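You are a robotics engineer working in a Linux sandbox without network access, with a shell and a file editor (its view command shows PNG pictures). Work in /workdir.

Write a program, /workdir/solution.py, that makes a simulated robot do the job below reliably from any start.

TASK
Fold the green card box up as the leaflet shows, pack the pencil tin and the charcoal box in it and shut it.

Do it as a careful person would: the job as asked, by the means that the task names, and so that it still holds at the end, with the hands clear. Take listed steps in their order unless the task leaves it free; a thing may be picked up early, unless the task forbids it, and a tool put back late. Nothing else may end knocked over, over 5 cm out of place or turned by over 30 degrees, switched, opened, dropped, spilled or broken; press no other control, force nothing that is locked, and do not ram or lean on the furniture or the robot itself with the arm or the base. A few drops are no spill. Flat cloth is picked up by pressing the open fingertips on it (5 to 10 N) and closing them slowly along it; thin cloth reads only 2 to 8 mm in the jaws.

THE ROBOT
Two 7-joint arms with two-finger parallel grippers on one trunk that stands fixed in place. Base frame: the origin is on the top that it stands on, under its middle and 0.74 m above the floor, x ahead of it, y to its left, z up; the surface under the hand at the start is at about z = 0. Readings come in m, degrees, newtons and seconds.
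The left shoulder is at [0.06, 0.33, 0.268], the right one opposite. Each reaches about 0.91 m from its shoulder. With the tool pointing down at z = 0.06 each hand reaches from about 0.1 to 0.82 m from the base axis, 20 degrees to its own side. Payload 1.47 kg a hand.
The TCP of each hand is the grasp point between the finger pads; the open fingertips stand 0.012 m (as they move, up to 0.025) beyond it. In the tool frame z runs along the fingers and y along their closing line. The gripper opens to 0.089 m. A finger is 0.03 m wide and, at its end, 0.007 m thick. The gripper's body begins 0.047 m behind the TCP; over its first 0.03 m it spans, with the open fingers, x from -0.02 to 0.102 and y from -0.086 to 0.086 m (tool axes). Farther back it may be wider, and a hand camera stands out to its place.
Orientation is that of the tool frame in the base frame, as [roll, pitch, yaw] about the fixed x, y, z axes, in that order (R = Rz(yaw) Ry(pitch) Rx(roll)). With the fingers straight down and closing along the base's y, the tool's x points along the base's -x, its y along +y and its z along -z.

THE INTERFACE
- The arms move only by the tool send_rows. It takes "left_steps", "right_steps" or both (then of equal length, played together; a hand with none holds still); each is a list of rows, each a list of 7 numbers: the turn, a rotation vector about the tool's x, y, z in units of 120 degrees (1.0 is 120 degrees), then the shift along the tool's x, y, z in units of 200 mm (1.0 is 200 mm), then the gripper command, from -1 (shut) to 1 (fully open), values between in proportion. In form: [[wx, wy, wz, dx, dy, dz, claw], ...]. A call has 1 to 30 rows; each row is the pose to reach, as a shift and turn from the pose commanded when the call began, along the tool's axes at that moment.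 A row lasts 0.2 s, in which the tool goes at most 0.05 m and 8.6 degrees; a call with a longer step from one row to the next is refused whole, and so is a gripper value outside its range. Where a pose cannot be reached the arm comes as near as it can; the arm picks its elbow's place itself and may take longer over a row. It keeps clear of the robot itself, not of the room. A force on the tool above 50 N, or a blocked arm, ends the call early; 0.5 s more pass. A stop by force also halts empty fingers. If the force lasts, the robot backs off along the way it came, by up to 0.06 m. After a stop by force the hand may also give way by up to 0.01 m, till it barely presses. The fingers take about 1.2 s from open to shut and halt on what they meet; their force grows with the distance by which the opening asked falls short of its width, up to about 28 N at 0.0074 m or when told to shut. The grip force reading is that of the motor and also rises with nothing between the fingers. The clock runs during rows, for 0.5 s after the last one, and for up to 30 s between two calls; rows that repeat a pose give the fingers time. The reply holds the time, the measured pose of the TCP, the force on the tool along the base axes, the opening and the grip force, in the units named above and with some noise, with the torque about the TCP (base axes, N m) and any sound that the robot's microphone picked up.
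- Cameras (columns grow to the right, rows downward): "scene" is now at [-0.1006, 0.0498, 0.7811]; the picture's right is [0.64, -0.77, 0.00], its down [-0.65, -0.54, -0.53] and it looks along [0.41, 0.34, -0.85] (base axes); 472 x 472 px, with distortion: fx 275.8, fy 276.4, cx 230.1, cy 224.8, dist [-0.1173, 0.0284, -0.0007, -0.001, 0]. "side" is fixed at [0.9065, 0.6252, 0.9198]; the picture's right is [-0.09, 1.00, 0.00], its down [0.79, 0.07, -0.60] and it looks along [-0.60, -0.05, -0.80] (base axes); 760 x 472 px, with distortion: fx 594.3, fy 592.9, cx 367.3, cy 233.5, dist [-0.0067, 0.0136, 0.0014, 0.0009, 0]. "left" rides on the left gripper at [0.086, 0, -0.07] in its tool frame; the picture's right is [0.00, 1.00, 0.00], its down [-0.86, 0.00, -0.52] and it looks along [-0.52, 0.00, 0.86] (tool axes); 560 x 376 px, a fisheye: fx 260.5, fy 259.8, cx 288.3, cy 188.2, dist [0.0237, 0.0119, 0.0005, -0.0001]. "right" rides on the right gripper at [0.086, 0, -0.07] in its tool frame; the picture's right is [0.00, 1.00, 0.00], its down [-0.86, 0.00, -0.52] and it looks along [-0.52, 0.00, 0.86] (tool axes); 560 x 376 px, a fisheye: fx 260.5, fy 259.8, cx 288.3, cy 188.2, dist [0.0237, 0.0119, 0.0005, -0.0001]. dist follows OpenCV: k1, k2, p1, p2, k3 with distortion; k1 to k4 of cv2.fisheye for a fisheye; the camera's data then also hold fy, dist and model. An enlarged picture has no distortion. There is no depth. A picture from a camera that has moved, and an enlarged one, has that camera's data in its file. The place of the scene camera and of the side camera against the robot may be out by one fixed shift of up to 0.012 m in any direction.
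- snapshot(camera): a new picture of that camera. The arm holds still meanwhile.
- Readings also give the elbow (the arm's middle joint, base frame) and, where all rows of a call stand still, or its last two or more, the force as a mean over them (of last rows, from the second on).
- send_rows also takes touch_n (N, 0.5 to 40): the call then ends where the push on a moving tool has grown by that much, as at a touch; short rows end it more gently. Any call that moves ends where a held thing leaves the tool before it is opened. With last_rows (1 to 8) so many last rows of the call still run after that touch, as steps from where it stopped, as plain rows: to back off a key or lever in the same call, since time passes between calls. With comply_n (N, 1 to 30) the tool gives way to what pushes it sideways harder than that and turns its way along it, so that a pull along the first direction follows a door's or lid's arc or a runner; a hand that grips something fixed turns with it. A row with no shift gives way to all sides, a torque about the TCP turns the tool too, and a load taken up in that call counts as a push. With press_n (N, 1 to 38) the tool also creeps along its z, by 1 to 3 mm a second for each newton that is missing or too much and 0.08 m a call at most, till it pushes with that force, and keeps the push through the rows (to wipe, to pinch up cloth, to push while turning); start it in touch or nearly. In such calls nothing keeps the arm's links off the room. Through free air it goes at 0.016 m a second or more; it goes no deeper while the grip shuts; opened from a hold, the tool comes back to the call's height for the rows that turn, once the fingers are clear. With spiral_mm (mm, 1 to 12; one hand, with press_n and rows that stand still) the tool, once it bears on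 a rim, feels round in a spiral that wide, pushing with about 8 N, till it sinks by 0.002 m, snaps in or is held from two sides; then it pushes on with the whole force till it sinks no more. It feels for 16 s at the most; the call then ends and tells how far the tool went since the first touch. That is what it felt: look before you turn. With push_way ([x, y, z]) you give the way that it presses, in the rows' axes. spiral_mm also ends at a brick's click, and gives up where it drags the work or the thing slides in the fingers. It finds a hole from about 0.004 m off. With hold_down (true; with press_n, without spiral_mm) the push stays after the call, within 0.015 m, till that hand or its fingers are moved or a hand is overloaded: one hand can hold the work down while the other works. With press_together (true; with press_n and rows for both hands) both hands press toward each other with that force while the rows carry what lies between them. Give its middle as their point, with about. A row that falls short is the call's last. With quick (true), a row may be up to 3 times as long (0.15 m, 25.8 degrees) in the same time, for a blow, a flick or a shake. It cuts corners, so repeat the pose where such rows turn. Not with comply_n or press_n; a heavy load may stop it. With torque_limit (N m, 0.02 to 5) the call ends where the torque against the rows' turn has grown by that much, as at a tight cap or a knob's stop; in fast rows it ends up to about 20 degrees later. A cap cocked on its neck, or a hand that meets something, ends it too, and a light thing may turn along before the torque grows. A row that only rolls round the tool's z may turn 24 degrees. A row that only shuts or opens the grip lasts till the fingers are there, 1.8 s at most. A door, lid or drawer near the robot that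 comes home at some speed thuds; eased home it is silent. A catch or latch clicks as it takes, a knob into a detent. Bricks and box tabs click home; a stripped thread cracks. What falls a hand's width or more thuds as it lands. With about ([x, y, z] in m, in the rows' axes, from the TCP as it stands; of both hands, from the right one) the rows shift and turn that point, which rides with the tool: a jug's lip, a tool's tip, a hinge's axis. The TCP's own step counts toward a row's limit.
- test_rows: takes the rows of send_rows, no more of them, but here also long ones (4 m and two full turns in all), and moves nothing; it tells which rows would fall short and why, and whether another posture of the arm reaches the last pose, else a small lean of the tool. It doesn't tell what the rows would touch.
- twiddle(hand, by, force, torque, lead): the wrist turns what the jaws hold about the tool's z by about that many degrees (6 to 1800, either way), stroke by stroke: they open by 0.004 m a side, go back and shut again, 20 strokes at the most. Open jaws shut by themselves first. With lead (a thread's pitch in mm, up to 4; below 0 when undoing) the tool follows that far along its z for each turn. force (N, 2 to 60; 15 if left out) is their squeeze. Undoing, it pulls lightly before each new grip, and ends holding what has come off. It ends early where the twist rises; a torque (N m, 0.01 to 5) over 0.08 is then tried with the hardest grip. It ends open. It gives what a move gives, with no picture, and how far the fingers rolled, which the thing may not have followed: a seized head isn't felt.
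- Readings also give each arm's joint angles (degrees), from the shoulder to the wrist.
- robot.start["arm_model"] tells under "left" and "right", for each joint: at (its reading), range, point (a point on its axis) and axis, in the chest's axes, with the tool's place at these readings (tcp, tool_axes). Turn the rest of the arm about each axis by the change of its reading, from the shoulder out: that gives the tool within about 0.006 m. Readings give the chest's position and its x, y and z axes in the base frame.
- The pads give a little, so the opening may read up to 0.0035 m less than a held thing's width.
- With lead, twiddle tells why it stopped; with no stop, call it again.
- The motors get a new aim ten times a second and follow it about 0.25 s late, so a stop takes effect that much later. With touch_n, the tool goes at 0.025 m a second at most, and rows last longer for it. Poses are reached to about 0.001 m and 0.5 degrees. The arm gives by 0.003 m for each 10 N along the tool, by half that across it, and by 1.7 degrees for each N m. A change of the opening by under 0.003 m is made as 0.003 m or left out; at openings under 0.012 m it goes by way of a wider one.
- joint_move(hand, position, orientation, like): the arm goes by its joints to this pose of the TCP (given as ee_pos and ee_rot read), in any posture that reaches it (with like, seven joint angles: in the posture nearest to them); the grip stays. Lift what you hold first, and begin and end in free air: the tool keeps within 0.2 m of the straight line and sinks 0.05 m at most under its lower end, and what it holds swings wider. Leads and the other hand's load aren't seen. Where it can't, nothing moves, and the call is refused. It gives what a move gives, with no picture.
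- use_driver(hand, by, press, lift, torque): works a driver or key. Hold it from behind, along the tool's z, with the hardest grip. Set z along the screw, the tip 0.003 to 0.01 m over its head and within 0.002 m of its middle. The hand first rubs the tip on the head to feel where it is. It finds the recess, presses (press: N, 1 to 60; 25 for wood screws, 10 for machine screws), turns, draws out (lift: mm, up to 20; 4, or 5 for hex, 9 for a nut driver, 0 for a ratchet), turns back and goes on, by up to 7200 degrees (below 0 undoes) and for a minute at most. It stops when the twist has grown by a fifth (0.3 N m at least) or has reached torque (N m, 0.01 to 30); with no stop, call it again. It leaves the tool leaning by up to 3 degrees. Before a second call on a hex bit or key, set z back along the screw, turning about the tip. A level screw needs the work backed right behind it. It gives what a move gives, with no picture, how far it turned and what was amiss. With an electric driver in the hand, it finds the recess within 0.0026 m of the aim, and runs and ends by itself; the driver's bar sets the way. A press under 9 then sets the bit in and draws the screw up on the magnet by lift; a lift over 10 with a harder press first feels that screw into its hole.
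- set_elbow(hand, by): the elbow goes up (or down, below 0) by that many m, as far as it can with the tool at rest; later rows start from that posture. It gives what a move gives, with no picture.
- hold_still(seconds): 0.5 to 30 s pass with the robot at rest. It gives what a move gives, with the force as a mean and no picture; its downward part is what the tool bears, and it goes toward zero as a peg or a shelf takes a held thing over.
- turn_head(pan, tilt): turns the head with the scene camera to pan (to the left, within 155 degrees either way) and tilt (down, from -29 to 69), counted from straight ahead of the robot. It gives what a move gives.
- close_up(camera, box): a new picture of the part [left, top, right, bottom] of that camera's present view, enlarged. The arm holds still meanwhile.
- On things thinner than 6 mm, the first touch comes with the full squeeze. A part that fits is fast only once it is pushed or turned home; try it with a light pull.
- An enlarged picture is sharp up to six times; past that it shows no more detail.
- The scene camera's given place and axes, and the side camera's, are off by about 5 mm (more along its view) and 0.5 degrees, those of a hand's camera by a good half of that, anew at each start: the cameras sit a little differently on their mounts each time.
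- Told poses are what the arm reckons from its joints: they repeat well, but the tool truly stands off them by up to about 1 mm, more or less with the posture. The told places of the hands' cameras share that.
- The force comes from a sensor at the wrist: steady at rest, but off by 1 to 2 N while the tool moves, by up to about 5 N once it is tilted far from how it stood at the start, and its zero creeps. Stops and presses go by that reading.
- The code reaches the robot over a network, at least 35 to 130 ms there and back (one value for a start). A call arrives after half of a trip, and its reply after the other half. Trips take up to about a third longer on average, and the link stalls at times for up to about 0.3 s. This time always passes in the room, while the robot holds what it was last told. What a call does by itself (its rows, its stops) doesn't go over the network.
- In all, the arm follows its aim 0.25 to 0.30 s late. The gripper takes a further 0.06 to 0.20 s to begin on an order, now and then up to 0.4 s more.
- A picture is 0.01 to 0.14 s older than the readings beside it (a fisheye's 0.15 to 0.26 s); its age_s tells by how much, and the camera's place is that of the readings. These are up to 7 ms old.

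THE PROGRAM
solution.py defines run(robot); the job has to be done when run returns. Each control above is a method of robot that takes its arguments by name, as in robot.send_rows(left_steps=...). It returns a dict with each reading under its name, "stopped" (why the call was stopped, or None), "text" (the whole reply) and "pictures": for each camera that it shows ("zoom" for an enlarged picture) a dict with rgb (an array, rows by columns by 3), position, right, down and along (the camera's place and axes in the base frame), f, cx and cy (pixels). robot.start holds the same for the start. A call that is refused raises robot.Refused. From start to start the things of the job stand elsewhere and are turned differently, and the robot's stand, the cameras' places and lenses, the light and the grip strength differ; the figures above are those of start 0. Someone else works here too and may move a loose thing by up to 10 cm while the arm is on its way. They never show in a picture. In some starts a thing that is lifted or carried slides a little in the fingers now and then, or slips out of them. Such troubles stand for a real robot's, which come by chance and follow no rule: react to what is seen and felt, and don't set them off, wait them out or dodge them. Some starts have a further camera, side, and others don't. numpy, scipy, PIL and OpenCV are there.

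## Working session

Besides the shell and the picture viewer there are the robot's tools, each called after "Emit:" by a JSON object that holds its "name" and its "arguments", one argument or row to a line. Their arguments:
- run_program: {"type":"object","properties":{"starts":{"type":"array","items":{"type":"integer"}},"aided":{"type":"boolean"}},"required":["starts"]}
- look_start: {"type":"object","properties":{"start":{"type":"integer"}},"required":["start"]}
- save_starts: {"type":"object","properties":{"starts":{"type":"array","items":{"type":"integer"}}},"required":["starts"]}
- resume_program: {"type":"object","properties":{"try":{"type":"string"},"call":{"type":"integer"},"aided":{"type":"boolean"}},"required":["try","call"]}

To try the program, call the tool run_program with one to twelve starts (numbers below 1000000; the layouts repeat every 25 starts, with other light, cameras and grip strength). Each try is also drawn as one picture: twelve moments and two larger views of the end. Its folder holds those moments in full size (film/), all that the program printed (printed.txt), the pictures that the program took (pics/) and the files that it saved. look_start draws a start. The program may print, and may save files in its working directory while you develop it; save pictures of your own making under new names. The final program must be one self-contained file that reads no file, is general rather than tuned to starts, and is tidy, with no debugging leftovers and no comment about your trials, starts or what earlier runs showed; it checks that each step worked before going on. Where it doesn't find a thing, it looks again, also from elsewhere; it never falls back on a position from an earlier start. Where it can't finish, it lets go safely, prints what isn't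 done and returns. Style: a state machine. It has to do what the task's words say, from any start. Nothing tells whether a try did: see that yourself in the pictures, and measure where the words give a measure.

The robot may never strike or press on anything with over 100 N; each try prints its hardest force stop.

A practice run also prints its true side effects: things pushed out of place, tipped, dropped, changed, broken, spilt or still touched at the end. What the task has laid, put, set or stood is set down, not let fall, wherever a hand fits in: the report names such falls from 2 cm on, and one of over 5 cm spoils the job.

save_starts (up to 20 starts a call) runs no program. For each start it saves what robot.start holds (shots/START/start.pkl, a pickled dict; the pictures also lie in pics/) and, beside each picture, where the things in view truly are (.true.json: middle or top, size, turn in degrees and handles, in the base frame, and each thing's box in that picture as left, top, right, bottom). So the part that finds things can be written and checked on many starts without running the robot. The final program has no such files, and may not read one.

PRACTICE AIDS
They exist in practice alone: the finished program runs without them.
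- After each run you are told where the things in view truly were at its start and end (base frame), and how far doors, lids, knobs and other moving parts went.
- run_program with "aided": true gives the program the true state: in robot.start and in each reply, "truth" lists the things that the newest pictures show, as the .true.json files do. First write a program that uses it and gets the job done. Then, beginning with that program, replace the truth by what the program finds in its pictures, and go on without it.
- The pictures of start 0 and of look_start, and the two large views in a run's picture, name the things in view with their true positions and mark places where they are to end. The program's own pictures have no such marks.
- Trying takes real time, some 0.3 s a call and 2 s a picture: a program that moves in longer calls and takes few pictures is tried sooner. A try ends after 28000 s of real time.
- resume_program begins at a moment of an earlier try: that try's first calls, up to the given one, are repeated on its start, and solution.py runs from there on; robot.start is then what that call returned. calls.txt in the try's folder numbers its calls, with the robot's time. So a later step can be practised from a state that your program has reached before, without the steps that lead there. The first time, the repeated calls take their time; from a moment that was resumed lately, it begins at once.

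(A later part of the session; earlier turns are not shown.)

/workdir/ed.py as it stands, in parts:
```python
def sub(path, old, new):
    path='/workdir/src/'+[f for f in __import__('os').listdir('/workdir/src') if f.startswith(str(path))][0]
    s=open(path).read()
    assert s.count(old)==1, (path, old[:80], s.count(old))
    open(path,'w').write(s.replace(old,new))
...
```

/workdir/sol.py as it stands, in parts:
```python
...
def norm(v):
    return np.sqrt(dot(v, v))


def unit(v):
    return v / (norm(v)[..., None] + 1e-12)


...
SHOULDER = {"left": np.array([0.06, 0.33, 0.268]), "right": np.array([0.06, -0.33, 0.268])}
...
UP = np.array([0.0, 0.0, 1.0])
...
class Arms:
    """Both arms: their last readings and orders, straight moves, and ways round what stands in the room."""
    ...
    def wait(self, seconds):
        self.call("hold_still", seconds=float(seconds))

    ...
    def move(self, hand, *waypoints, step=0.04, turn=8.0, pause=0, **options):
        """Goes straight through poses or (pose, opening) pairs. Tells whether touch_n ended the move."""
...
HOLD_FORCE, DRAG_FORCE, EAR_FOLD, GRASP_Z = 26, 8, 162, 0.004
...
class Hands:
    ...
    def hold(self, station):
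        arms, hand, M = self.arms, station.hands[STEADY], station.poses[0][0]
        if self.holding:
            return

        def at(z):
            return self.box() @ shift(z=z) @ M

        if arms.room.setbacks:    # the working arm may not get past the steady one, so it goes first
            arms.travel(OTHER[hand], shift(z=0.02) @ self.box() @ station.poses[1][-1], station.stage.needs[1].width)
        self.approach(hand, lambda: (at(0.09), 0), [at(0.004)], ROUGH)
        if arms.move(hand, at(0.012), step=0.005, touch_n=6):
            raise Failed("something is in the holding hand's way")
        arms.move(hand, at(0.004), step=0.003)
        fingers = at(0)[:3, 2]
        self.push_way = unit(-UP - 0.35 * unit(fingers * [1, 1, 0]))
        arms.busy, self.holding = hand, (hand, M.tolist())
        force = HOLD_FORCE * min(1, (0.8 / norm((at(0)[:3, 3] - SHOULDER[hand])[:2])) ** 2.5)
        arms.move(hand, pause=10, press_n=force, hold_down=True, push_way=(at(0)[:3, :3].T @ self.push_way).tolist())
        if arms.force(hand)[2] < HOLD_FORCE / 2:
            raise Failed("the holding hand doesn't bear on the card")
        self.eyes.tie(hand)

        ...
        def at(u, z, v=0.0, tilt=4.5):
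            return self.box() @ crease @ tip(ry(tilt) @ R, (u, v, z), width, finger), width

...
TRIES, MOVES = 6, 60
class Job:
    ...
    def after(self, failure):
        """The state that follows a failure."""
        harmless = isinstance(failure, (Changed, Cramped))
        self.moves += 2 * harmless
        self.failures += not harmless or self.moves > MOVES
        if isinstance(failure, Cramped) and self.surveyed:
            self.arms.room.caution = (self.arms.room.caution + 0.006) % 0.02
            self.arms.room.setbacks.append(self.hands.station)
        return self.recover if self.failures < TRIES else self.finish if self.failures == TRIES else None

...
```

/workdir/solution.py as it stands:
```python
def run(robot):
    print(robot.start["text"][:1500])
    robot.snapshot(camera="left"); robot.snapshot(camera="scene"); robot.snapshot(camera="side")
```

```bash
cd /workdir; cp cand_092.py solution.py; ls runs/095_start3005/pics | tail -12; cat src/20_room.py
```

```text
157_left.json
157_left.png
158_scene.json
158_scene.png
159_side.json
159_side.png


# ---------------------------------------------------------------------------------- arms and room

SHOULDER = {"left": np.array([0.06, 0.33, 0.268]), "right": np.array([0.06, -0.33, 0.268])}
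HANDS = ("left", "right")
OTHER = {"left": "right", "right": "left"}
UP = np.array([0.0, 0.0, 1.0])
MAST = [((0, 0, 0.1), (-0.13, 0, 0.75), 0.03), ((-0.06, 0, 0.09), (0.05, 0, 0.11), 0.04), ((0, 0, 0), (0, 0, 0.05), 0.055)]
COLUMN = {hand: (SHOULDER[hand] * [1, 1, 0], SHOULDER[hand], 0.068) for hand in HANDS}
PLUGS = [(foot + [0, 0, 0.025], foot + [-0.085, 0, 0.025], 0.025) for foot, _, _ in COLUMN.values()]
TRAVEL_Z, TABLE_DEPTH = 0.33, 0.75

# The right arm: each joint's offset (across, along) from the one before, and balls (link, x, y, z, radius)
# that cover its links. The left arm is its mirror image.
JOINT_OFFSETS = ((0, 0), (0, 0), (0, 0), (0.0525, 0.293), (-0.0775, 0.3425), (0, 0), (-0.076, 0.2467))
JOINT_LIMITS = np.array([[-160, -110, -100, 0, -80, -60, -160], [160, 112, 100, 190, 80, 150, 160]])
MIRROR = {"right": np.ones(7), "left": np.array([-1, 1, -1, 1, -1, 1, -1])}
LINK_BALLS = np.array([
    (0, 0, 0, 0, 70), (0, 0, 76, 0, 61), (1, 0, 64, 100, 68), (1, 0, 0, 100, 55), (1, 7, 15, 182, 65), (2, 34, 14, 288, 72),
    (3, 0, -45, 0, 52), (3, -5, -100, 5, 54), (3, -60, -90, 65, 50), (3, -75, -40, 90, 50), (3, -82, 6, 121, 56),
    (4, 10, 6, -158, 42), (4, 0, -25, -80, 38), (4, 6, -45, 9, 36), (4, 9, 23, 3, 34), (5, -48, 8, 8, 37),
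    (5, -76, 0, -4, 41), (5, -76, 0, 49, 42)]) / [1, 1000, 1000, 1000, 1000]
UPPER_BALLS, LOWER_BALLS, ARM_BALLS = 4, 12, len(LINK_BALLS)


def hand_balls(width):
    """Balls (x, y, z, radius) in the tool's frame that cover the hand."""
    balls = [(0.086, 0, -0.08, 0.025), (0.055, 0, -0.11, 0.016), (-0.04, 0, -0.1, 0.026)]
    for s in (1, -1):
        balls += [(0, s * 0.015, -0.135, 0.04), (0, s * 0.022, -0.08, 0.034), (0, s * (0.035 + 0.4 * width), -0.052, 0.018),
                  (0, s * (width / 2 + 0.002), -0.02, 0.015), (0, s * width / 2, 0.008, 0.015)]
    return np.array(balls)


def links(hand, joints):
    """For each link, its x, y and z axes and a point on its joint's axis (the TCP for the last)."""
    (x, y, z), point, frames = np.eye(3), SHOULDER[hand], np.zeros(joints.shape + (4, 3))
    angles = (joints + [0, 0, 0, 0, 0, 0, 180])[..., None]
    for k, (across, along) in enumerate(JOINT_OFFSETS):
        c, s, point = cos(angles[..., k, :]), sin(angles[..., k, :]), point + across * x + along * z
        x, y, z = (c * x - s * z, y, c * z + s * x) if k % 2 else (c * x + s * y, c * y - s * x, z)
        for row, vector in enumerate((x, y, z, point)):
            frames[..., k, row, :] = vector
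    return frames


def elbow_up(hand, poses):
    """The joint angles with the whole arm in one upright plane; exact unless the fingers lean out of it."""
    upper, fore, x, z = np.hypot(*JOINT_OFFSETS[3]), np.hypot(*JOINT_OFFSETS[4]), poses[..., :3, 0], poses[..., :3, 2]
    root = poses[..., :3, 3] - JOINT_OFFSETS[6][1] * z - SHOULDER[hand]
    outward = unit(root * [1, 1, 0])
    lean = np.degrees(np.arctan2(dot(z, outward), -z[..., 2]))
    far, high = dot(root, outward) + JOINT_OFFSETS[6][0] * cos(lean), root[..., 2] + JOINT_OFFSETS[6][0] * sin(lean)
    span = np.clip(np.hypot(far, high), 0.06, 0.648)
    pitch = np.degrees(np.arctan2(far, high) - np.arccos((span ** 2 + upper ** 2 - fore ** 2) / (2 * span * upper))) - 10.16
    bend = np.degrees(np.arccos((span ** 2 - upper ** 2 - fore ** 2) / (2 * fore * upper))) + 22.91
    offset = unit(np.cross(z, np.cross(UP, outward)))
    roll = np.degrees(np.arctan2(dot(np.cross(offset, x), z), dot(offset, x)))
    return np.stack([heading(outward), pitch, 0 * pitch, bend, 0 * pitch, 180 - lean - pitch - bend, roll], -1)


def solve(hand, poses, seed=None):
    """The joint angles for these poses that take the least turning from the seed."""
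    seed = elbow_up(hand, poses) if seed is None else seed
    joints, goals = np.array(seed).reshape(-1, 7), np.swapaxes(poses, -1, -2).reshape(-1, 4, 4)[..., :3]
    rows = np.nonzero(joints[:, 3] > 30)[0]
    for _ in range(7):
        frames = links(hand, joints[rows])
        error = np.hstack([goals[rows, 3] - frames[:, 6, 3], 0.125 * np.cross(frames[:, 6, :3], goals[rows, :3]).sum(1)])
        rows, frames, error = (part[norm(error) > 0.001] for part in (rows, frames, error))
        if not len(rows):
            break
        axes = frames[:, range(7), [2, 1, 2, 1, 2, 1, 2]]
        J = np.concatenate([np.cross(axes, frames[:, 6:, 3] - frames[:, :, 3]), 0.25 * axes], -1)
        step = np.degrees(J @ np.linalg.solve(np.swapaxes(J, 1, 2) @ J + 2e-4 * np.eye(6), error[..., None]))[..., 0]
        joints[rows] += step * np.minimum(1, 25 / norm(step))[:, None]
    return joints.reshape(seed.shape)


def solve_in_turn(hand, poses, seed=None):
    """The joint angles as the arm goes through a row of poses, or through each of a stack of such rows."""
    joints = []
    for M in np.moveaxis(poses, -3, 0):
        joints.append(seed := solve(hand, M, seed))
    return np.stack(joints, -2)


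def posture(hand, poses, width, joints=None):
    """Centres and radii of the balls of the arm and its hand, and the room left to its limits (below 0: out of reach)."""
    joints = solve(hand, poses) if joints is None else joints
    frames, tool = links(hand, joints), hand_balls(width)
    local = np.c_[LINK_BALLS[:, 1:4] * [1, MIRROR[hand][0], 1], np.ones(ARM_BALLS)]
    centres = (local[:, None] @ frames[..., LINK_BALLS[:, 0].astype(int), :, :])[..., 0, :]
    span, miss = norm(frames[..., 4, 3, :] - SHOULDER[hand]), norm(frames[..., 6, 3, :] - poses[..., :3, 3])
    slack = np.minimum.reduce([0.641 - span, span - 0.135, 0.1 - 20 * miss,
                               0.002 * np.minimum(joints - JOINT_LIMITS[0], JOINT_LIMITS[1] - joints).min(-1)])
    return np.concatenate([centres, apply(poses, tool[:, :3])], -2), np.r_[LINK_BALLS[:, 4], tool[:, 3]], slack


def some(balls, start, stop=None):
    return balls[0][..., start:stop, :], balls[1][start:stop]


def behind_mast(hand, points):
    """Whether that arm has to pass between the mast and its own column to get to these points."""
    return MIRROR[hand][0] * heading(points - SHOULDER[hand]) > 105


def to_capsule(points, a, b, radius):
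    a, way = np.array(a, float), np.subtract(b, a)
    s = np.clip((points - a) @ way / (way @ way), 0, 1)
    return norm(points - a - s[..., None] * way) - radius


def apart(balls, others):
    """The least distance between two sets of balls."""
    (a, ra), (b, rb) = balls[:2], others[:2]
    squares = dot(a, a)[..., :, None] + dot(b, b)[..., None, :] - 2 * a @ np.swapaxes(b, -1, -2)
    return (np.sqrt(abs(squares)) - ra[:, None] - rb).min((-1, -2))


class Room:
    """What is known to be table (a pose on its near edge with y across it, its extent and depth),
    where the leaflet stands and where it belongs."""

    def __init__(self, table, depth, leaflet):
        self.table, self.depth, self.leaflet, self.home = np.linalg.inv(table), depth, leaflet, leaflet
        self.ends = (np.inf, -np.inf)
        self.caution, self.setbacks = 0.0, []
        self.covers(np.vstack([apply(leaflet, LEAFLET_FOOT), *(SHOULDER[hand] + rectangle(0.12, 0.12) for hand in HANDS)]))

    def covers(self, points):
        """Takes note that the table reaches under these points."""
        x, y, _ = coordinates(self.table, points)
        self.ends, self.depth = (min(self.ends[0], x.min()), max(self.ends[1], x.max())), max(self.depth, y.max())

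    def on_table(self, points):
        """How far inside the table's edges the points lie."""
        x, y, _ = coordinates(self.table, points)
        return np.minimum(np.minimum(x - self.ends[0], self.ends[1] - x), np.minimum(y, self.depth - y))

    def to_leaflet(self, points):
        x, y, z = coordinates(np.linalg.inv(self.leaflet), points)
        profile = np.maximum(np.maximum(-0.87 * (y + 0.099) + 0.493 * z, 0.988 * (y - 0.0965) + 0.154 * z), z - 0.267)
        beside = abs(x) - 0.215
        return np.where((profile > 0) & (beside > 0), np.hypot(profile, beside), np.maximum(profile, beside))

    def with_leaflet_at(self, leaflet):
        other = copy.copy(self)
        other.leaflet = leaflet
        other.covers(apply(leaflet, LEAFLET_FOOT))
        return other

    def to_leaflets_way(self, points, goal):
        """How near the leaflet comes to the points as it is slid to the goal."""
        return np.min([self.with_leaflet_at(between(self.leaflet, goal, s)).to_leaflet(points) for s in np.linspace(0, 1, 4)], 0)

    def to_walls(self, points):
        """The distance to where a wall may stand behind or beside the table."""
        x, y, _ = coordinates(self.table, points)
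        return np.minimum(np.minimum(x - self.ends[0], self.ends[1] - x) + 0.4, self.depth - y)

    def to_furniture(self, points):
        return np.minimum(self.to_walls(points), self.to_leaflet(points))

    @staticmethod
    def to_robot(points, hands=HANDS):
        """The distance to the mast and to these arms' columns."""
        return np.minimum.reduce([to_capsule(points, *part) for part in MAST + PLUGS + [COLUMN[hand] for hand in hands]])

    def gaps(self, hand, poses, width, joints=None):
        """The arm's balls at these poses, and the room left to its limits and to the robot itself,
        then that of the hand and of the elbow to the leaflet, then theirs to the walls."""
        *balls, slack = posture(hand, poses, width, joints)
        (tool, radii), (elbow, thick) = some(balls, LOWER_BALLS), some(balls, UPPER_BALLS, LOWER_BALLS)
        robot = np.minimum.reduce([(self.to_robot(tool) - radii).min(-1), (self.to_robot(elbow, []) - thick).min(-1),
                                   apart((tool, radii), some(balls, 0, UPPER_BALLS)) + 0.005,
                                   apart(balls, (SHOULDER[OTHER[hand]][None], 0.09))])
        furniture = [(to(part) - r).min(-1) for to in (self.to_leaflet, self.to_walls) for part, r in ((tool, radii), (elbow, thick))]
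        return *balls, np.stack([slack - self.caution, robot - self.caution, *furniture], -1)

    def fit(self, hand, poses, width, joints=None):
        """The arm's balls at these poses, and the least room that it has. An elbow that has to swing far out counts as cramped."""
        joints = solve(hand, poses) if joints is None else joints
        centres, radii, gaps = self.gaps(hand, poses, width, joints)
        return centres, radii, np.minimum(gaps.min(-1), 0.001 * (45 - abs(joints[..., 2])) - self.caution)
```

```bash
cd /workdir; grep -n "setbacks\|caution" src/*.py; sed -n '/^class Station/,$p' src/30_plan.py; cat build.sh fakes.sh ed.py
```

```text
src/20_room.py:130:        self.caution, self.setbacks = 0.0, []
src/20_room.py:181:        return *balls, np.stack([slack - self.caution, robot - self.caution, *furniture], -1)
src/20_room.py:187:        return centres, radii, np.minimum(gaps.min(-1), 0.001 * (45 - abs(joints[..., 2])) - self.caution)
src/30_plan.py:167:                free[free > 0] = np.minimum(free[free > 0], arms_apart.min(-1) - room.caution)
src/30_plan.py:254:        for other in room.setbacks:
src/60_skills.py:55:        if arms.room.setbacks:    # the working arm may not get past the steady one, so it goes first
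src/70_job.py:176:        self.arms.room.caution, self.arms.room.setbacks = 0.0, []
src/70_job.py:185:            self.arms.room.caution = (self.arms.room.caution + 0.006) % 0.02
src/70_job.py:186:            self.arms.room.setbacks.append(self.hands.station)
class Station:
    """A step's stage at the best of some places, with its hands (steady, working) and how each is turned."""

    def __init__(self, room, angles, name, stage, hands, places):
        self.name, self.stage, self.hands = name, stage, hands
        self.card = np.vstack([card_points(angles, 0.05), card_points({**angles, **stage.result}, 0.05)])
        rating = in_parts(lambda part: rate(room, stage, self.card, hands, part), places)
        if name == "lid" and not close(room.leaflet, room.home, *ASTRAY):
            shut = apply(flat(places), rim(rectangle(0.18, 0.17), 0.05)[0])
            rating[:, 0] = np.minimum(rating[:, 0], np.maximum(room.to_leaflets_way(shut, room.home).min(-1) - 0.025, 0.001))
        for other in room.setbacks:
            if other.stage is stage and other.hands == hands:
                rating[:, 0] -= 0.005 * ((norm((places - other.place)[:, :2]) < 0.05) & (abs(wrap(places[:, 2] - other.place[2])) < 12))
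        self.rooms, best = rating[:, 0], np.argmax(rating[:, 0])
        self.place, self.room, self.route = places[best], rating[best, 0], places[best, None]
        self.turns = [need.turns[int(j)] for need, j in zip(stage.needs, rating[best, 1:])]
        self.poses = [need.poses[int(j)] for need, j in zip(stage.needs, rating[best, 1:])]

    def room_for(self, name, places):
        """How far a loose thing at these places is from the box on its route, and from the hands at their work."""
        card = apply(flat(np.vstack([self.route[:-1:3], self.place])), self.card).reshape(-1, 3)
        nearest = near_item(name, places, card)
        for need, poses in zip(self.stage.needs, self.poses):
            balls = hand_balls(need.width)
            centres = apply(flat(self.place) @ poses, balls[:, :3]).reshape(-1, 3)
            nearest = np.minimum(nearest, near_item(name, places, centres, np.tile(balls[:, 3], len(poses))))
        return nearest


def stations(room, angles, names, places):
    return [Station(room, angles, name, stage, (OTHER[hand], hand), places)
            for name in names for stage in STAGES[name] for hand in HANDS]


def table_places(table, step, turns):
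    places = np.array([(x, y, 0) for x in np.arange(-0.4, 1, step) for y in np.arange(-1, 1, step)])
    across = coordinates(np.linalg.inv(table), places)[1]
    places = places[(across > 0) & (across < TABLE_DEPTH) & (norm(places) < 1.05)]
    return np.vstack([places + [0, 0, yaw] for yaw in turns])


def roomy_places(room, least):
    """How many places on the table have that much room for the front wall, which takes the most."""
    places = table_places(np.linalg.inv(room.table), 0.03, range(0, 360, 15))
    places = places[np.minimum(room.on_table(places * [1, 1, 0]), room.to_leaflet(places * [1, 1, 0])) > 0.08]
    return sum((station.rooms > least).sum() for station in stations(room, TRAY, ["front wall"], places))


def cramped(room):
    """What too little room is worth, as a way to slide the box."""
    return np.where(room > 0, 10 * (AMPLE - room) + 80 * np.maximum(ENOUGH - room, 0), np.inf)


def find_station(room, angles, items, place, names, later):
    """A station for one of these steps that has room, takes little moving of the box and suits the later steps too."""
    here = stations(room, angles, names, place[None])
    best = max(here, key=lambda station: station.room)
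    if best.room >= ENOUGH:
        return best
    ranges = ((0.16, 45), (0.3, 75), (1.1, 195)) if len(wall_grips(angles)) else ((0.16, 0), (0.3, 0), (1.1, 120))
    for reach, turn in ranges:
        area = Map(room, angles, items, place, reach, turn)
        found = stations(room, angles, names, area.places)
        costs = np.array([area.cost + cramped(station.rooms) for station in found])
        if costs.min() < 2 * reach + 0.1:
            break
    if MOVE_COST + costs.min() >= cramped(best.room):
        if best.room <= 0:
            raise Failed(f"found no place with room for the {names[0]}")
        return best
    cost = costs.min(0)
    if reach > 1 and "front wall" in later:
        roomy = np.max([other.rooms for other in stations(room, {**angles, **TRAY}, ["front wall"], area.places)], 0)
        cost += 2 * cKDTree(area.places[roomy >= roomy.max() - 0.008, :2]).query(area.places[:, :2])[0] * (roomy.max() > 0)
    nodes = np.nonzero(cost < cost.min() + 3 * MOVE_COST)[0]
    for name in (names[1:] and names) + later[:3]:
        if len(nodes):
            nodes = nodes[np.max([other.rooms for other in stations(room, angles, [name], area.places[nodes])], 0) > ENOUGH + 0.004]
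            cost[nodes] -= MOVE_COST
    node = np.argmin(cost)
    best, route = found[np.argmin(costs[:, node])], area.route(node)
    around = np.array(list(itertools.product((0, -0.3, 0.3), repeat=3))) * area.step
    best = Station(room, angles, best.name, best.stage, best.hands, route[-1] + around)
    best.route = np.vstack([route, best.place])
    return best


#!/bin/bash
cat /workdir/src/*.py > /workdir/sol.py
#!/bin/bash
# fakes.sh layouts... : run on the kinematic stand-in, two at a time
cd /workdir; export OMP_NUM_THREADS=1 OPENBLAS_NUM_THREADS=1
echo $@ | tr ' ' '\n' | xargs -P2 -I{} sh -c 'timeout 2500 python fake.py {} > /tmp/f{}.txt 2>&1'
for n in $@; do echo "== $n" $(grep -c '^# [0-9]' /tmp/f$n.txt) states; grep -E '^# (TROUBLE|CRASH|END)' /tmp/f$n.txt | cut -c1-110; done
def sub(path, old, new):
    path='/workdir/src/'+[f for f in __import__('os').listdir('/workdir/src') if f.startswith(str(path))][0]
    s=open(path).read()
    assert s.count(old)==1, (path, old[:80], s.count(old))
    open(path,'w').write(s.replace(old,new))
def cut(path, a, b, new):
    path='/workdir/src/'+[f for f in __import__('os').listdir('/workdir/src') if f.startswith(str(path))][0]
    s=open(path).read()
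    assert s.count(a)==1, (path, a, s.count(a))
    i=s.index(a); j=s.index(b,i) if b else len(s)
    open(path,'w').write(s[:i]+new+s[j:])
```

```bash
cd /workdir; for r in runs/082_* runs/088_* runs/091_*; do if [ -f $r/log.txt ]; then echo "== $r $(grep -c '^# TROUBLE' $r/log.txt) $(grep '^# END' $r/log.txt | cut -c1-140)"; grep '^# TROUBLE' $r/log.txt | grep -v "has been moved\|clear way\|falls short\|nowhere" | cut -c11-120; fi; done
```

```text
== runs/082_start125 7 # END missing ['front wall', 'right wing', 'left wing', 'flap', 'back wall', 'pencil tin', 'charcoal box', 'lid'] t=798 calls=513 wall=1074 
at 13 in survey: the table and the leaflet are not to be seen
at 308 in crease: the inner wall doesn't come home
at 349 in crease: the inner wall doesn't come home
at 390 in crease: the inner wall doesn't come home
at 432 in crease: the inner wall doesn't come home
at 471 in crease: the inner wall doesn't come home
at 509 in crease: the inner wall doesn't come home
== runs/082_start127 1 # END missing [] t=969 calls=531 wall=1311 cpu=105 leaflet (0,0,0.0)
at 323 in crease: the left wing doesn't come up
== runs/082_start130 8 # END missing ['front wall', 'right wing', 'left wing', 'flap', 'back wall', 'pencil tin', 'charcoal box', 'lid'] t=1985 calls=906 wall=2796
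at 715 in crease: the front wall doesn't come up
at 749 in crease: the front wall doesn't come up
at 806 in crease: the front wall doesn't come up
at 838 in crease: the front wall doesn't come up
at 870 in crease: the front wall doesn't come up
at 902 in crease: the front wall doesn't come up
== runs/082_start145 0 # END missing [] t=967 calls=570 wall=1325 cpu=99 leaflet (0,0,0.0)
== runs/082_start146 1 # END missing [] t=1046 calls=545 wall=1533 cpu=203 leaflet (0,0,0.0)
== runs/082_start147 0 # END missing [] t=877 calls=503 wall=1125 cpu=76 leaflet (0,0,0.0)
== runs/082_start149 6 # END missing ['right side', 'left side', 'right back ear', 'left back ear', 'right front ear', 'left front ear', 'front wall', 'right wing'
at 13 in survey: the table and the leaflet are not to be seen
at 28 in survey: the table and the leaflet are not to be seen
at 43 in survey: the table and the leaflet are not to be seen
at 58 in survey: the table and the leaflet are not to be seen
at 73 in survey: the table and the leaflet are not to be seen
at 88 in survey: the table and the leaflet are not to be seen
== runs/082_start156 1 # END missing [] t=1235 calls=716 wall=1662 cpu=205 leaflet (28,26,-2.0)
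== runs/082_start163 0 # END missing [] t=1340 calls=628 wall=1894 cpu=338 leaflet (0,0,0.0)
== runs/082_start168 6 # END missing ['right front ear', 'left front ear', 'front wall', 'right wing', 'left wing', 'flap', 'back wall', 'pencil tin', 'charcoal bo
at 185 in crease: the fingers came down on something
at 204 in crease: the fingers came down on something
at 223 in crease: the fingers came down on something
at 243 in crease: the fingers came down on something
at 262 in crease: the fingers came down on something
at 281 in crease: the fingers came down on something
== runs/088_start201 1 # END missing [] t=1966 calls=933 wall=2359 cpu=523 leaflet (0,0,0.0)
== runs/088_start205 6 # END missing ['right side', 'left side', 'right back ear', 'left back ear', 'right front ear', 'left front ear', 'front wall', 'right wing'
at 13 in survey: the table and the leaflet are not to be seen
at 28 in survey: the table and the leaflet are not to be seen
at 43 in survey: the table and the leaflet are not to be seen
at 58 in survey: the table and the leaflet are not to be seen
at 73 in survey: the table and the leaflet are not to be seen
at 88 in survey: the table and the leaflet are not to be seen
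== runs/088_start209 5 # END missing [] t=1479 calls=839 wall=1726 cpu=199 leaflet (0,0,0.0)
at 624 in pack: the fingers don't hold the charcoal box
at 672 in pack: the right arm was stopped: stopped in row 9 (left hand): the arm was blocked (arm near the oth
== runs/088_start210 5 # END missing [] t=1313 calls=721 wall=1806 cpu=308 leaflet (0,0,0.0)
== runs/088_start213 0 # END missing [] t=1218 calls=655 wall=1603 cpu=193 leaflet (0,0,0.0)
== runs/088_start214 4 # END missing [] t=1553 calls=880 wall=1857 cpu=263 leaflet (0,0,0.0)
== runs/088_start216 8 # END missing [] t=1410 calls=841 wall=1622 cpu=155 leaflet (0,0,0.0)
== runs/088_start218 0 # END missing [] t=1078 calls=634 wall=1370 cpu=132 leaflet (0,0,0.0)
== runs/088_start220 0 # END missing [] t=968 calls=562 wall=1224 cpu=93 leaflet (0,0,0.0)
== runs/088_start221 4 # END missing [] t=1201 calls=686 wall=1475 cpu=120 leaflet (0,0,0.0)
at 293 in crease: the inner wall doesn't come home
at 501 in pack: the fingers came down on the pencil tin
at 543 in pack: the left arm was stopped: stopped in row 3 (left hand): the held thing left the tool; the comm
== runs/088_start222 4 # END missing [] t=1046 calls=627 wall=1363 cpu=112 leaflet (0,0,0.0)
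at 164 in clear: the fingers don't hold the charcoal box
== runs/088_start224 0 # END missing [] t=1255 calls=698 wall=1691 cpu=248 leaflet (0,0,0.0)
== runs/091_start200 1 # END missing [] t=1119 calls=670 wall=1467 cpu=96 leaflet (0,0,0.0)
at 601 in pack: the left arm was stopped: stopped in row 3 (left hand): the held thing left the tool; the comm
== runs/091_start206 3 # END missing [] t=1413 calls=642 wall=2424 cpu=662 leaflet (0,0,0.0)
== runs/091_start208 1 # END missing [] t=1016 calls=593 wall=1294 cpu=84 leaflet (0,0,0.0)
at 89 in clear: the left arm was stopped: stopped in row 9 (left hand): the held thing left the tool; the comm
== runs/091_start211 6 # END missing [] t=1398 calls=779 wall=1905 cpu=151 leaflet (0,0,0.0)
at 190 in check: the right back ear stands at 86 degrees
at 633 in pack: the left arm was stopped: stopped in row 4 (left hand): the held thing left the tool; the comm
at 712 in pack: the left arm was stopped: stopped in row 16 (left hand): the held thing left the tool; the com
== runs/091_start215 2 # END missing [] t=1095 calls=645 wall=1468 cpu=127 leaflet (0,0,0.0)
at 575 in pack: the left arm was stopped: stopped in row 4 (left hand): the held thing left the tool; the comm
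== runs/091_start219 1 # END missing [] t=1230 calls=694 wall=1605 cpu=112 leaflet (0,0,0.0)
== runs/091_start230 5 # END missing [] t=2278 calls=1109 wall=4164 cpu=766 leaflet (40,-13,5.0)
at 408 in choose: no hand finds a place to look from
at 465 in choose: no hand finds a place to look from
at 977 in pack: the left arm was stopped: stopped in row 8 (left hand): the held thing left the tool; the comm
== runs/091_start254 6 # END missing ['right side', 'left side', 'right back ear', 'left back ear', 'right front ear', 'left front ear', 'front wall', 'right wing'
at 31 in shift_leaflet: the left arm was stopped: stopped in row 3 (left hand): the arm was blocked (hand on s
at 35 in shift_leaflet: the left arm was stopped: stopped in row 2 (left hand): the force on the tool passed i
at 39 in shift_leaflet: the left arm was stopped: stopped in row 1 (left hand): the arm was blocked (hand on s
at 43 in shift_leaflet: the left arm was stopped: stopped in row 1 (left hand): the arm was blocked (hand on s
at 47 in shift_leaflet: the left arm was stopped: stopped in row 1 (left hand): the arm was blocked (hand on s
at 51 in shift_leaflet: the left arm was stopped: stopped in row 1 (left hand): the arm was blocked (hand on s
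== runs/091_start255 6 # END missing [] t=2542 calls=1228 wall=4526 cpu=940 leaflet (9,2,2.0)
== runs/091_start279 5 # END missing [] t=1600 calls=852 wall=2342 cpu=368 leaflet (-7,449,0.0)
at 699 in pack: the fingers came down on the charcoal box
```

```bash
cd /workdir; grep -n "^ENOUGH\|AMPLE *[,=].*=" src/*.py | head; cat src/55_eyes.py
```

```text
src/30_plan.py:5:ENOUGH, AMPLE = 0.012, 0.024

# ---------------------------------------------------------------------------------- keeping track

ROUGH, FINE = 0.004, 0.0013


def page_points(scale, spacing=0.03):
    return rim(LEAFLET.mean(0) + (LEAFLET - LEAFLET.mean(0)) * scale, spacing)[0]


def item_shape(name):
    length, width, height = ITEMS[name]
    on = [rim(rectangle(length - inset, width - inset, z), spacing)[0]
          for inset, z, spacing in ((0.008, height, 0.014), (0.008, 0.005, 0.035), (0.028, height, 0.01))]
    return np.vstack(on), rim(rectangle(length + 0.026, width + 0.026, height / 2), 0.02)[0]


def card_shape(angles):
    edge = np.nonzero(OUTLINE.cut & (OUTLINE.points[:, 2] == 0))[0][::4]
    beside = OUTLINE.points[edge] + 0.012 * OUTLINE.outward[edge]
    return card_points(angles, 0.08, inset=0.004), beside[(OUTLINE.panel_at(beside) < 0) & (max(angles.values()) < 10)]


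def near_edge(shots):
    """A pose on the table's edge behind the robot, with y across the table."""
    def step(lines):
        strips = [[(x, side * y, 0) for x in np.arange(-0.9, 0.9, 0.04) for y in (0.008, 0.025)] for side in (1, -1)]
        table, floor = (np.array([shot.evidence("table", apply(flat(lines), strip)) for shot in shots]) for strip in strips)
        return ((table > 0) * (floor != 0) * np.clip(table - floor, 0, 1) ** 2).max(0).sum(-1)

    lines = np.array([place_of(flat((0, 0, yaw)) @ shift(y=-back)) for yaw in range(-180, 1, 2) for back in np.arange(0.05, 0.5, 0.01)])
    lines = lines[apply(np.linalg.inv(flat(lines)), list(SHOULDER.values()))[..., 1].min(-1) > 0.04]
    scores = in_parts(step, lines, 300)
    return flat(lines[scores > 0.97 * scores.max()].mean(0)) if scores.max() > 10 else None


def page_border(shots, places, widths=(0.003, 0.006)):
    """For each place of the leaflet, how much of its page's border the pictures show there."""
    points, along = rim(LEAFLET, 0.015)
    outward = np.cross(along, unit(np.cross(*np.diff(LEAFLET[:3], axis=0))))
    inside, outside = (np.array([shot.evidence("leaflet", apply(flat(places), points + side * width * outward))
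                                 for shot in shots for width in widths]) for side in (-1, 1))
    return (np.maximum(inside, 0) * np.maximum(-outside, 0)).sum(0).mean(-1) / len(widths)


def fit_page(shots, place, reach=(0.03, 5)):
    """The leaflet's place near this one that suits the pictures best, and how much of its border they show."""
    for step in ((0.015, 5), (0.005, 1.5), (0.0015, 0.5)):
        places = grid(place, reach, step)
        scores = in_parts(lambda part: page_border(shots, part, np.array([0.5, 1]) * (step[0] + 0.004)), places, 500)
        place, reach = places[np.argmax(scores)], step
    return place, scores.max()


def find_leaflet(shots, others, table):
    """The leaflet's place, or None: a white page with green pictures on it that faces the robot and the table's near edge.
    It is sought in these shots; the others help to tell what is found."""
    places = table_places(table, 0.04, range(0, 360, 15))
    places = places[flat(places)[:, :3, 1] @ table[:3, 1] > 0.6]
    places = places[(Room.to_robot(apply(flat(places), page_points(1, 0.1))).min(-1) > 0.03) & (dot(flat(places)[:, :3, 1], places * [1, 1, 0]) > 0)]
    shape = np.vstack([page_points(scale, 0.05) for scale in (0.94, 0.75, 0.5)]), page_points(1.1)
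    pictures, found = np.vstack([page_points(scale, 0.015) for scale in np.arange(0.1, 0.9, 0.1)]), []
    for place, white in locate(shots, "leaflet", shape, places, (0.04, 15), 6):
        place, border = fit_page(shots, place, (0.045, 10))
        if 0.04 < max((shot.evidence("card", apply(flat(place), pictures)) > 0).mean() for shot in shots) < 0.5:
            found.append((place, border + 0.3 * white + fit_page(others, place)[1]))
    place, score = max(found, key=lambda entry: entry[1], default=(None, 0))
    return place if score > 0.65 else None


class Eyes:
    """What is known of the box and the loose things, and the looks that keep it up to date."""

    def __init__(self, arms):
        self.arms, arms.clutter = arms, self.solid_points
        self.place, self.angles, self.items = None, dict.fromkeys(PANELS, 0.0), {}
        self.mounts, self.covariance = np.zeros(12), np.diag(SPREADS ** 2)
        self.taken, self.tied, self.page = set(), None, None

    def box(self):
        """The box's pose; while a hand holds it, it goes where that hand goes."""
        if not self.tied:
            return flat(self.place)
        hand, position = self.tied
        return flat(self.place + (self.arms.pose(hand)[:3, 3] - position) * [1, 1, 0])

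    def tie(self, hand):
        if self.place is not None:
            self.place = place_of(self.box())
        self.tied = (hand, self.arms.pose(hand)[:3, 3]) if hand else None

    def state(self):
        return np.r_[place_of(self.box()), list(self.angles.values()), self.mounts]

    def knows_camera(self, hand):
        return np.diag(self.covariance)[MOUNT[hand]][3:].max() < 0.0015 ** 2

    def loose(self):
        return {name: place for name, place in self.items.items() if name not in self.taken}

    def solid_points(self, without=None, above=-1.0, spacing=0.03):
        points = [np.array([[9.0, 0, 0.05]])]
        if self.place is not None:
            points.append(apply(self.box(), card_points(self.angles, spacing)))
        points += [apply(flat(place), rim(rectangle(*ITEMS[name]), 0.02)[0]) for name, place in self.loose().items() if name != without]
        return np.vstack([part[part[:, 2] > above] for part in points])

    # -- taking pictures

    def robot_balls(self):
        """Balls that cover the robot and its load."""
        sets = [fixed_balls(), *map(self.arms.balls, HANDS)]
        if self.arms.loaded:
            sets.append((apply(self.arms.pose(self.arms.loaded), LOAD), np.full(len(LOAD), LOAD_RADIUS)))
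        return joined(*sets)

    def with_leaflet(self, balls):
        if not self.arms.room:
            return balls
        page = apply(self.arms.room.leaflet, np.vstack([page_points(scale) for scale in (0.9, 0.7, 0.5, 0.3, 0.1)]))
        return joined(balls, (page, np.full(len(page), 0.024)))

    def shot(self, camera):
        shot = Shot(self.arms.call("snapshot", camera=camera)["pictures"][camera], self.robot_balls(), camera if camera in HANDS else None)
        shot.balls, shot.camera = self.with_leaflet(shot.robot), camera_of(shot, np.r_[np.zeros(ANGLES.stop), self.mounts])
        return shot

    def sight(self, M, points, screens):
        """From 0 to 1, how well the camera of a hand at this pose sees the points."""
        camera = M @ HAND_CAMERA
        x, y, z = coordinates(np.linalg.inv(camera), points)
        seen = (abs(np.arctan2(x, z)) < 0.95) & (abs(np.arctan2(y, z)) < 0.66) & ~hidden(camera[:3, 3], points, screens)
        return (seen * np.minimum(1, 0.2 / norm(points - camera[:3, 3])) ** 0.5).mean()

    def glance(self, points):
        """Pictures from the hands that see something of the points from where they are."""
        return [self.shot(hand) for hand in HANDS if self.sight(self.arms.pose(hand), points, self.with_leaflet(self.robot_balls())) > 0.12]

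    def view(self, points, earlier=()):
        """Takes a free hand to where its camera sees the points well, and otherwise than in the earlier shots."""
        arms, options, count, random = self.arms, [], 400, self.arms.random
        middle, size = points.mean(0), norm(points - points.mean(0)).max()
        for hand in (hand for hand in HANDS if hand != arms.busy):
            now, width, other = polar(hand, arms.aim[hand], arms.joints(hand)), arms.opening[hand], arms.balls(OTHER[hand])
            lean = np.maximum(0, random.uniform(-40, 40, count))
            R = rz(heading(middle - SHOULDER[hand])) @ ry(-lean) @ down(random.uniform(-140, 140, count) * cos(2 * lean))
            aims = middle + random.normal(0, 0.05, (count, 3)) * [1, 1, 0]
            distance = random.uniform(0.18, 0.3 + size, (count, 1))
            poses = pose(R, aims - distance * (R @ HAND_CAMERA[:3, 2]) - R @ HAND_CAMERA[:3, 3])
            poses = poses[(poses[:, 2, 3] > 0.1) & (poses[:, 2, 3] < TRAVEL_Z)]
            free = arms.clearance(hand, poses, width, self.solid_points(), other if arms.busy else None)
            for M in poses[(free > MARGINS + 0.005).all(-1)]:
                mine = posture(hand, M, width)[:2]
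                worth = self.sight(M, points, joined(fixed_balls(), other, mine)) - 0.3 * (apart(mine, other) < MARGINS[-1])
                worth += 0.2 * (self.knows_camera(hand) or any(shot.hand == hand for shot in earlier))
                worth += 0.005 * min([70] + [gap(shot.told, M @ HAND_CAMERA)[1] for shot in earlier if shot.hand])
                options.append((worth - 0.004 * rows_between(now, polar(hand, M, solve(hand, M))), hand, M))
        for _, hand, M in sorted(options, key=lambda option: -option[0])[:20:5]:
            try:
                arms.travel(hand, M, arms.opening[hand])
                return self.shot(hand)
            except Cramped:
                continue
        raise Failed("no hand finds a place to look from")

    # -- finding things

    def survey(self):
        """Finds the table's edge, the leaflet and the blank with the head's camera, then looks closely at all things."""
        arms, shots = self.arms, [self.shot(camera) for camera in (*HANDS, "scene")]
        pan, tilt = arms.reading["head pan, tilt"]
        for turn in (35, -35, 70, -70, None):
            table = near_edge(shots[2:])
            views = () if table is None else ((shots[2:], shots[:2]), (shots[:2], shots[2:]))
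            leaflet = next((place for view in views if (place := find_leaflet(*view, table)) is not None), None)
            if leaflet is not None:
                break
            if turn is None:
                raise Failed("the table and the leaflet are not to be seen")
            arms.call("turn_head", pan=float(np.clip(pan + turn, -150, 150)), tilt=float(min(tilt, 60)))
            shots.append(self.shot("scene"))
        arms.room = Room(table, TABLE_DEPTH, flat(leaflet))
        for shot in shots:
            shot.balls = self.with_leaflet(shot.robot)
        self.page = fit_page(shots[-1:], leaflet)[0]
        self.place_leaflet(shots[:2])
        self.place = locate(shots, "card", card_shape(self.angles), table_places(table, 0.04, range(0, 360, 15)), (0.04, 15), 6)[0][0]
        arms.room.covers(apply(self.box(), rectangle(0.27, 0.37)))
        self.spot_items(shots)
        shots += self.look_at_box(within=0.0008, shots=shots[:2])
        self.look_at_leaflet([shot for shot in dict.fromkeys(shots) if shot.hand])
        arms.room.home = arms.room.leaflet
        for name in ITEMS:
            if name not in self.items:
                self.find_item(name, shots)

    def place_leaflet(self, shots):
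        """Tells whether these pictures from the hands show the leaflet well, and takes its place from them."""
        place, shown = fit_page(shots, place_of(self.arms.room.leaflet))
        if shown > 0.3:
            self.arms.room.leaflet = flat(place)
        return shown > 0.3

    def look_at_leaflet(self, shots=()):
        """Places the leaflet by these pictures from the hands, or else by new ones."""
        for _ in range(3):
            if shots and self.place_leaflet(shots):
                return
            shots = [*shots, self.view(apply(self.arms.room.leaflet, page_points(1)), shots)]

    def follow_leaflet(self):
        """Finds the leaflet after it was moved, first from afar."""
        room, shots = self.arms.room, [self.shot("scene")]
        place = find_leaflet(shots, shots, np.linalg.inv(room.table))
        if place is not None and not close(flat(place), room.leaflet, 0.05, 10):
            room.leaflet = flat(place)
        self.look_at_leaflet()
        self.page = fit_page([self.shot("scene")], place_of(room.leaflet))[0]

    def watch_leaflet(self):
        """Looks at the leaflet anew if the head's camera no longer sees it where it did."""
        room, shots = self.arms.room, [self.shot("scene")]
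        place, shown = fit_page(shots, self.page, (0.105, 30))
        if shown > max(0.2, 0.1 + page_border(shots, self.page)) and not close(flat(place), flat(self.page), 0.02, 4):
            room.leaflet, self.page = room.leaflet if close(flat(place), room.leaflet, 0.03, 5) else flat(place), place
            self.look_at_leaflet()

    def bare(self, points):
        """Whether the table is seen to be bare at these points."""
        shots = [self.shot("scene")]
        for _ in range(3):
            evidence = np.array([shot.evidence("bare wood", points) for shot in shots])
            if (evidence.max(0) > 0).mean() > 0.9 or evidence.any(0).all():
                break
            shots.append(self.view(points[evidence.max(0) <= 0], shots))
        return (evidence.max(0) > 0).mean() > 0.9

    def track(self, shots, worked, slack):
        """Fits the box to the pictures: from where it should be, else from wherever nearby there is green in its shape."""
        def fit_from(state, slack, loose=(), **options):
            doubt = np.zeros(len(SPREADS))
            doubt[PLACE], doubt[ANGLES], doubt[[CREASE[name] for name in loose]] = slack * SPREADS[PLACE], SPREADS[ANGLES], 5
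            return Fit(shots, state, self.covariance + np.diag(doubt ** 2), **options)

        state, creases = self.state(), sets_of(worked)[0] if worked else []
        loose = creases[:1] if worked == "front wall" else creases
        fit = fit_from(state, slack, loose)
        if not fit.sure() or fit.spreads[:2].max() > ROUGH or fit.found.mean() < 0.72:
            places = np.vstack([grid(state[PLACE] + [0, 0, turn], (0.14, 40), (0.02, 10)) for turn in (0, 180)[:1 + (state[ANGLES].max() < 10)]])
            for place, _ in locate(shots, "card", card_shape(self.angles), places, (0.02, 10), 2):
                other = fit_from(np.r_[place, state[PLACE.stop:]], slack + 1, loose)
                fit = other if other.score > fit.score + 8 else fit
        if worked:
            for start in (fit.state, state):
                other = fit_from(swing(shots, start, worked), slack, creases, reaches=(9, 6, 4, 3, 3))
                fit = other if other.score > fit.score + 6 else fit
                if norm(fit.state[:2] - state[:2]) < 0.005:
                    break
        return fit

    def look_at_box(self, worked=None, within=ROUGH, slack=1.0, shots=None, views=4):
        """Finds the box to within that distance, and the angles of the creases that were worked on. Returns its shots.
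        Without further views it only makes the best of what the hands see from where they are."""
        for attempt in range(views + 1):
            points = apply(self.box(), np.vstack([card_points(self.angles, 0.06), card_points(self.angles, 0.008, [worked or "floor"])]))
            shots = shots + [self.view(points, shots)] if attempt else shots or self.glance(points)
            if not shots:
                continue
            fit = self.track(shots, worked, slack)
            if not fit.sure() and attempt and len(shots) > 1 and (last := self.track(shots[-1:], worked, slack)).sure():
                fit, shots = last, shots[-1:]
            if not fit.sure():
                continue
            self.tie(self.tied and self.tied[0])
            self.place = fit.state[PLACE]
            shown = not worked or (fit.spreads[CREASE[worked]] < 2.5 and fit.count(worked)[0] > max(3, fit.count(worked)[1])
                                   and abs(fit.state[CREASE[worked]] - self.angles[worked]) < 15)
            self.angles.update({name: fit.state[CREASE[name]] for name in (sets_of(worked)[0] if worked else [])})
            if fit.spreads[:2].max() < within and fit.spreads[2] < 500 * within and shown or attempt > 2:
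                self.mounts, self.covariance = fit.state[ANGLES.stop:], fit.covariance.copy()
                self.covariance[ANGLES] = self.covariance[:, ANGLES] = 0
                self.spot_items(shots)
                return shots
        if views:
            raise Failed("the box is not to be seen")
        return shots

    def spot_items(self, shots):
        """Takes note of the loose things that these pictures show."""
        for name in ITEMS:
            if name not in self.taken:
                self.spot_item(name, shots, self.items.get(name), 0.72, 0.72)

    def spot_item(self, name, shots, near=None, least=0.52, least_there=0.05):
        """Tells whether one of the pictures shows the thing, near that place or anywhere, and takes note of it.
        Right at that place a lesser likeness will do, as glare may wash out a part of it."""
        room, found = self.arms.room, []
        places = table_places(np.linalg.inv(room.table), 0.02, range(0, 180, 30)) if near is None else grid(near, (0.14, 90), (0.02, 30))
        places = places[(room.to_leaflet(places * [1, 1, 0]) > 0.015) & (room.to_robot(places * [1, 1, 0]) > 0.01)]
        for shot in shots:
            eye = shot.camera[:3, 3]
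            if len(steep := places[norm(places[:, :2] - eye[:2]) < 1.6 * eye[2]]):
                place, score = locate([shot], name, item_shape(name), steep, (0.02, 30), 3)[0]
                there = near is not None and close(flat(place), flat(near), 0.015, 12)
                if score > (least_there if there else least):
                    found.append((score - 0.3 * norm(eye - place * [1, 1, 0]), place))
        if found:
            place = max(found, key=lambda entry: entry[0])[1]
            self.items[name] = place + [0, 0, 180 * round((self.items.get(name, place)[2] - place[2]) / 180)]
            room.covers(apply(flat(place), rectangle(*ITEMS[name][:2])))
        return bool(found)

    def refind_item(self, name, hand):
        """Looks for a thing under this hand, where it should be, and else all over the table."""
        shots = [self.shot(hand)]
        if not self.spot_item(name, shots, self.items[name]):
            self.find_item(name, shots)

    def find_item(self, name, shots):
        """Looks for a thing all over the table, each time at the nearest part that the pictures haven't shown."""
        room, last = self.arms.room, self.items.get(name, self.place) * [1, 1, 0]
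        spots = table_places(np.linalg.inv(room.table), 0.03, [0])
        spots = spots[(room.to_furniture(spots) > 0.03) & (room.to_robot(spots) > 0.02)]
        for _ in range(7):
            if self.spot_item(name, shots):
                return
            shown = sum(shot.evidence("anything", spots) * np.minimum(1, 0.3 / norm(spots - shot.camera[:3, 3])) ** 2 for shot in shots)
            spot = spots[np.argmin(norm(spots - last) + 0.5 * np.minimum(shown, 2))]
            shots = shots + [self.view(spots[norm(spots - spot) < 0.12], shots)]
        raise Failed(f"the {name} is not to be seen")
```

```bash
cd /workdir; cp -r src src_092; python - <<'EOF'
from ed import *
sub(60, '''        arms.move(hand, at(0.004), step=0.003)
        fingers = at(0)[:3, 2]
''', '''        fingers = at(0)[:3, 2]
''')
sub(60, '''        arms.move(hand, pause=10, press_n=force, hold_down=True, push_way=(at(0)[:3, :3].T @ self.push_way).tolist())
''', '''        for part in (1, 0.85, 0.7):    # a far-stretched arm may stall short of the whole force
            arms.move(hand, at(0.004), step=0.003)
            with contextlib.suppress(Failed):
                arms.move(hand, pause=10, press_n=part * force, hold_down=True, push_way=(at(0)[:3, :3].T @ self.push_way).tolist())
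                break
''')
sub(70, '''        """The state that follows a failure."""
        harmless = isinstance(failure, (Changed, Cramped))
        self.moves += 2 * harmless
        self.failures += not harmless or self.moves > MOVES
        if isinstance(failure, Cramped) and self.surveyed:
            self.arms.room.caution = (self.arms.room.caution + 0.006) % 0.02
            self.arms.room.setbacks.append(self.hands.station)
''', '''        """The state that follows a failure. A station that is cramped, or where a crease keeps failing, loses favour."""
        harmless, room = isinstance(failure, (Changed, Cramped)), self.arms.room
        self.moves += 2 * harmless
        self.failures += not harmless or self.moves > MOVES
        if self.surveyed and isinstance(failure, Cramped):
            room.caution = (room.caution + 0.006) % 0.02
        if self.hands.station and (isinstance(failure, Cramped) or self.worked and not harmless and self.failures > 1):
            room.setbacks.append(self.hands.station)
''')
EOF
./build.sh; diff cand_092.py sol.py; grep -n "class Failed\|class Cramped\|class Changed" -A2 sol.py
cat > t_hold.py <<'EOF'
import sys; sys.path.insert(0,'/workdir')
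from sol import *
def run(robot):
    arms = Arms(robot); hand = "right"; M0 = arms.aim[hand]
    push = unit(-UP - 0.35 * unit(M0[:3, 2] * [1, 1, 0]))
    force = HOLD_FORCE * min(1, (0.8 / norm((M0[:3, 3] - SHOULDER[hand])[:2])) ** 2.5)
    for part in (1, 0.85, 0.7):
        arms.move(hand, M0, step=0.003)
        print("back", arms.reading["right_ee_pos"], arms.reading["right_ee_rot"], arms.force(hand))
        with contextlib.suppress(Failed):
            arms.move(hand, pause=10, press_n=part * force, hold_down=True, push_way=(M0[:3, :3].T @ push).tolist())
            break
        print("failed", part, arms.reading["stopped"])
    print("held", part, arms.force(hand), arms.reading["right_ee_pos"])
    arms.wait(3); print(arms.force(hand))
EOF
cp t_hold.py solution.py
```

```text
1723d1722
<         arms.move(hand, at(0.004), step=0.003)
1728c1727,1731
<         arms.move(hand, pause=10, press_n=force, hold_down=True, push_way=(at(0)[:3, :3].T @ self.push_way).tolist())
---
>         for part in (1, 0.85, 0.7):    # a far-stretched arm may stall short of the whole force
>             arms.move(hand, at(0.004), step=0.003)
>             with contextlib.suppress(Failed):
>                 arms.move(hand, pause=10, press_n=part * force, hold_down=True, push_way=(at(0)[:3, :3].T @ self.push_way).tolist())
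>                 break
2371,2372c2374,2375
<         """The state that follows a failure."""
<         harmless = isinstance(failure, (Changed, Cramped))
---
>         """The state that follows a failure. A station that is cramped, or where a crease keeps failing, loses favour."""
>         harmless, room = isinstance(failure, (Changed, Cramped)), self.arms.room
2375,2377c2378,2381
<         if isinstance(failure, Cramped) and self.surveyed:
<             self.arms.room.caution = (self.arms.room.caution + 0.006) % 0.02
<             self.arms.room.setbacks.append(self.hands.station)
---
>         if self.surveyed and isinstance(failure, Cramped):
>             room.caution = (room.caution + 0.006) % 0.02
>         if self.hands.station and (isinstance(failure, Cramped) or self.worked and not harmless and self.failures > 1):
>             room.setbacks.append(self.hands.station)
21:class Failed(Exception):
22-    """A step did not work."""
23-
--
25:class Cramped(Failed):
26-    """An arm had less room than was reckoned with."""
27-
--
29:class Changed(Failed):
30-    """Things don't lie as they did when the step was planned."""
31-
```

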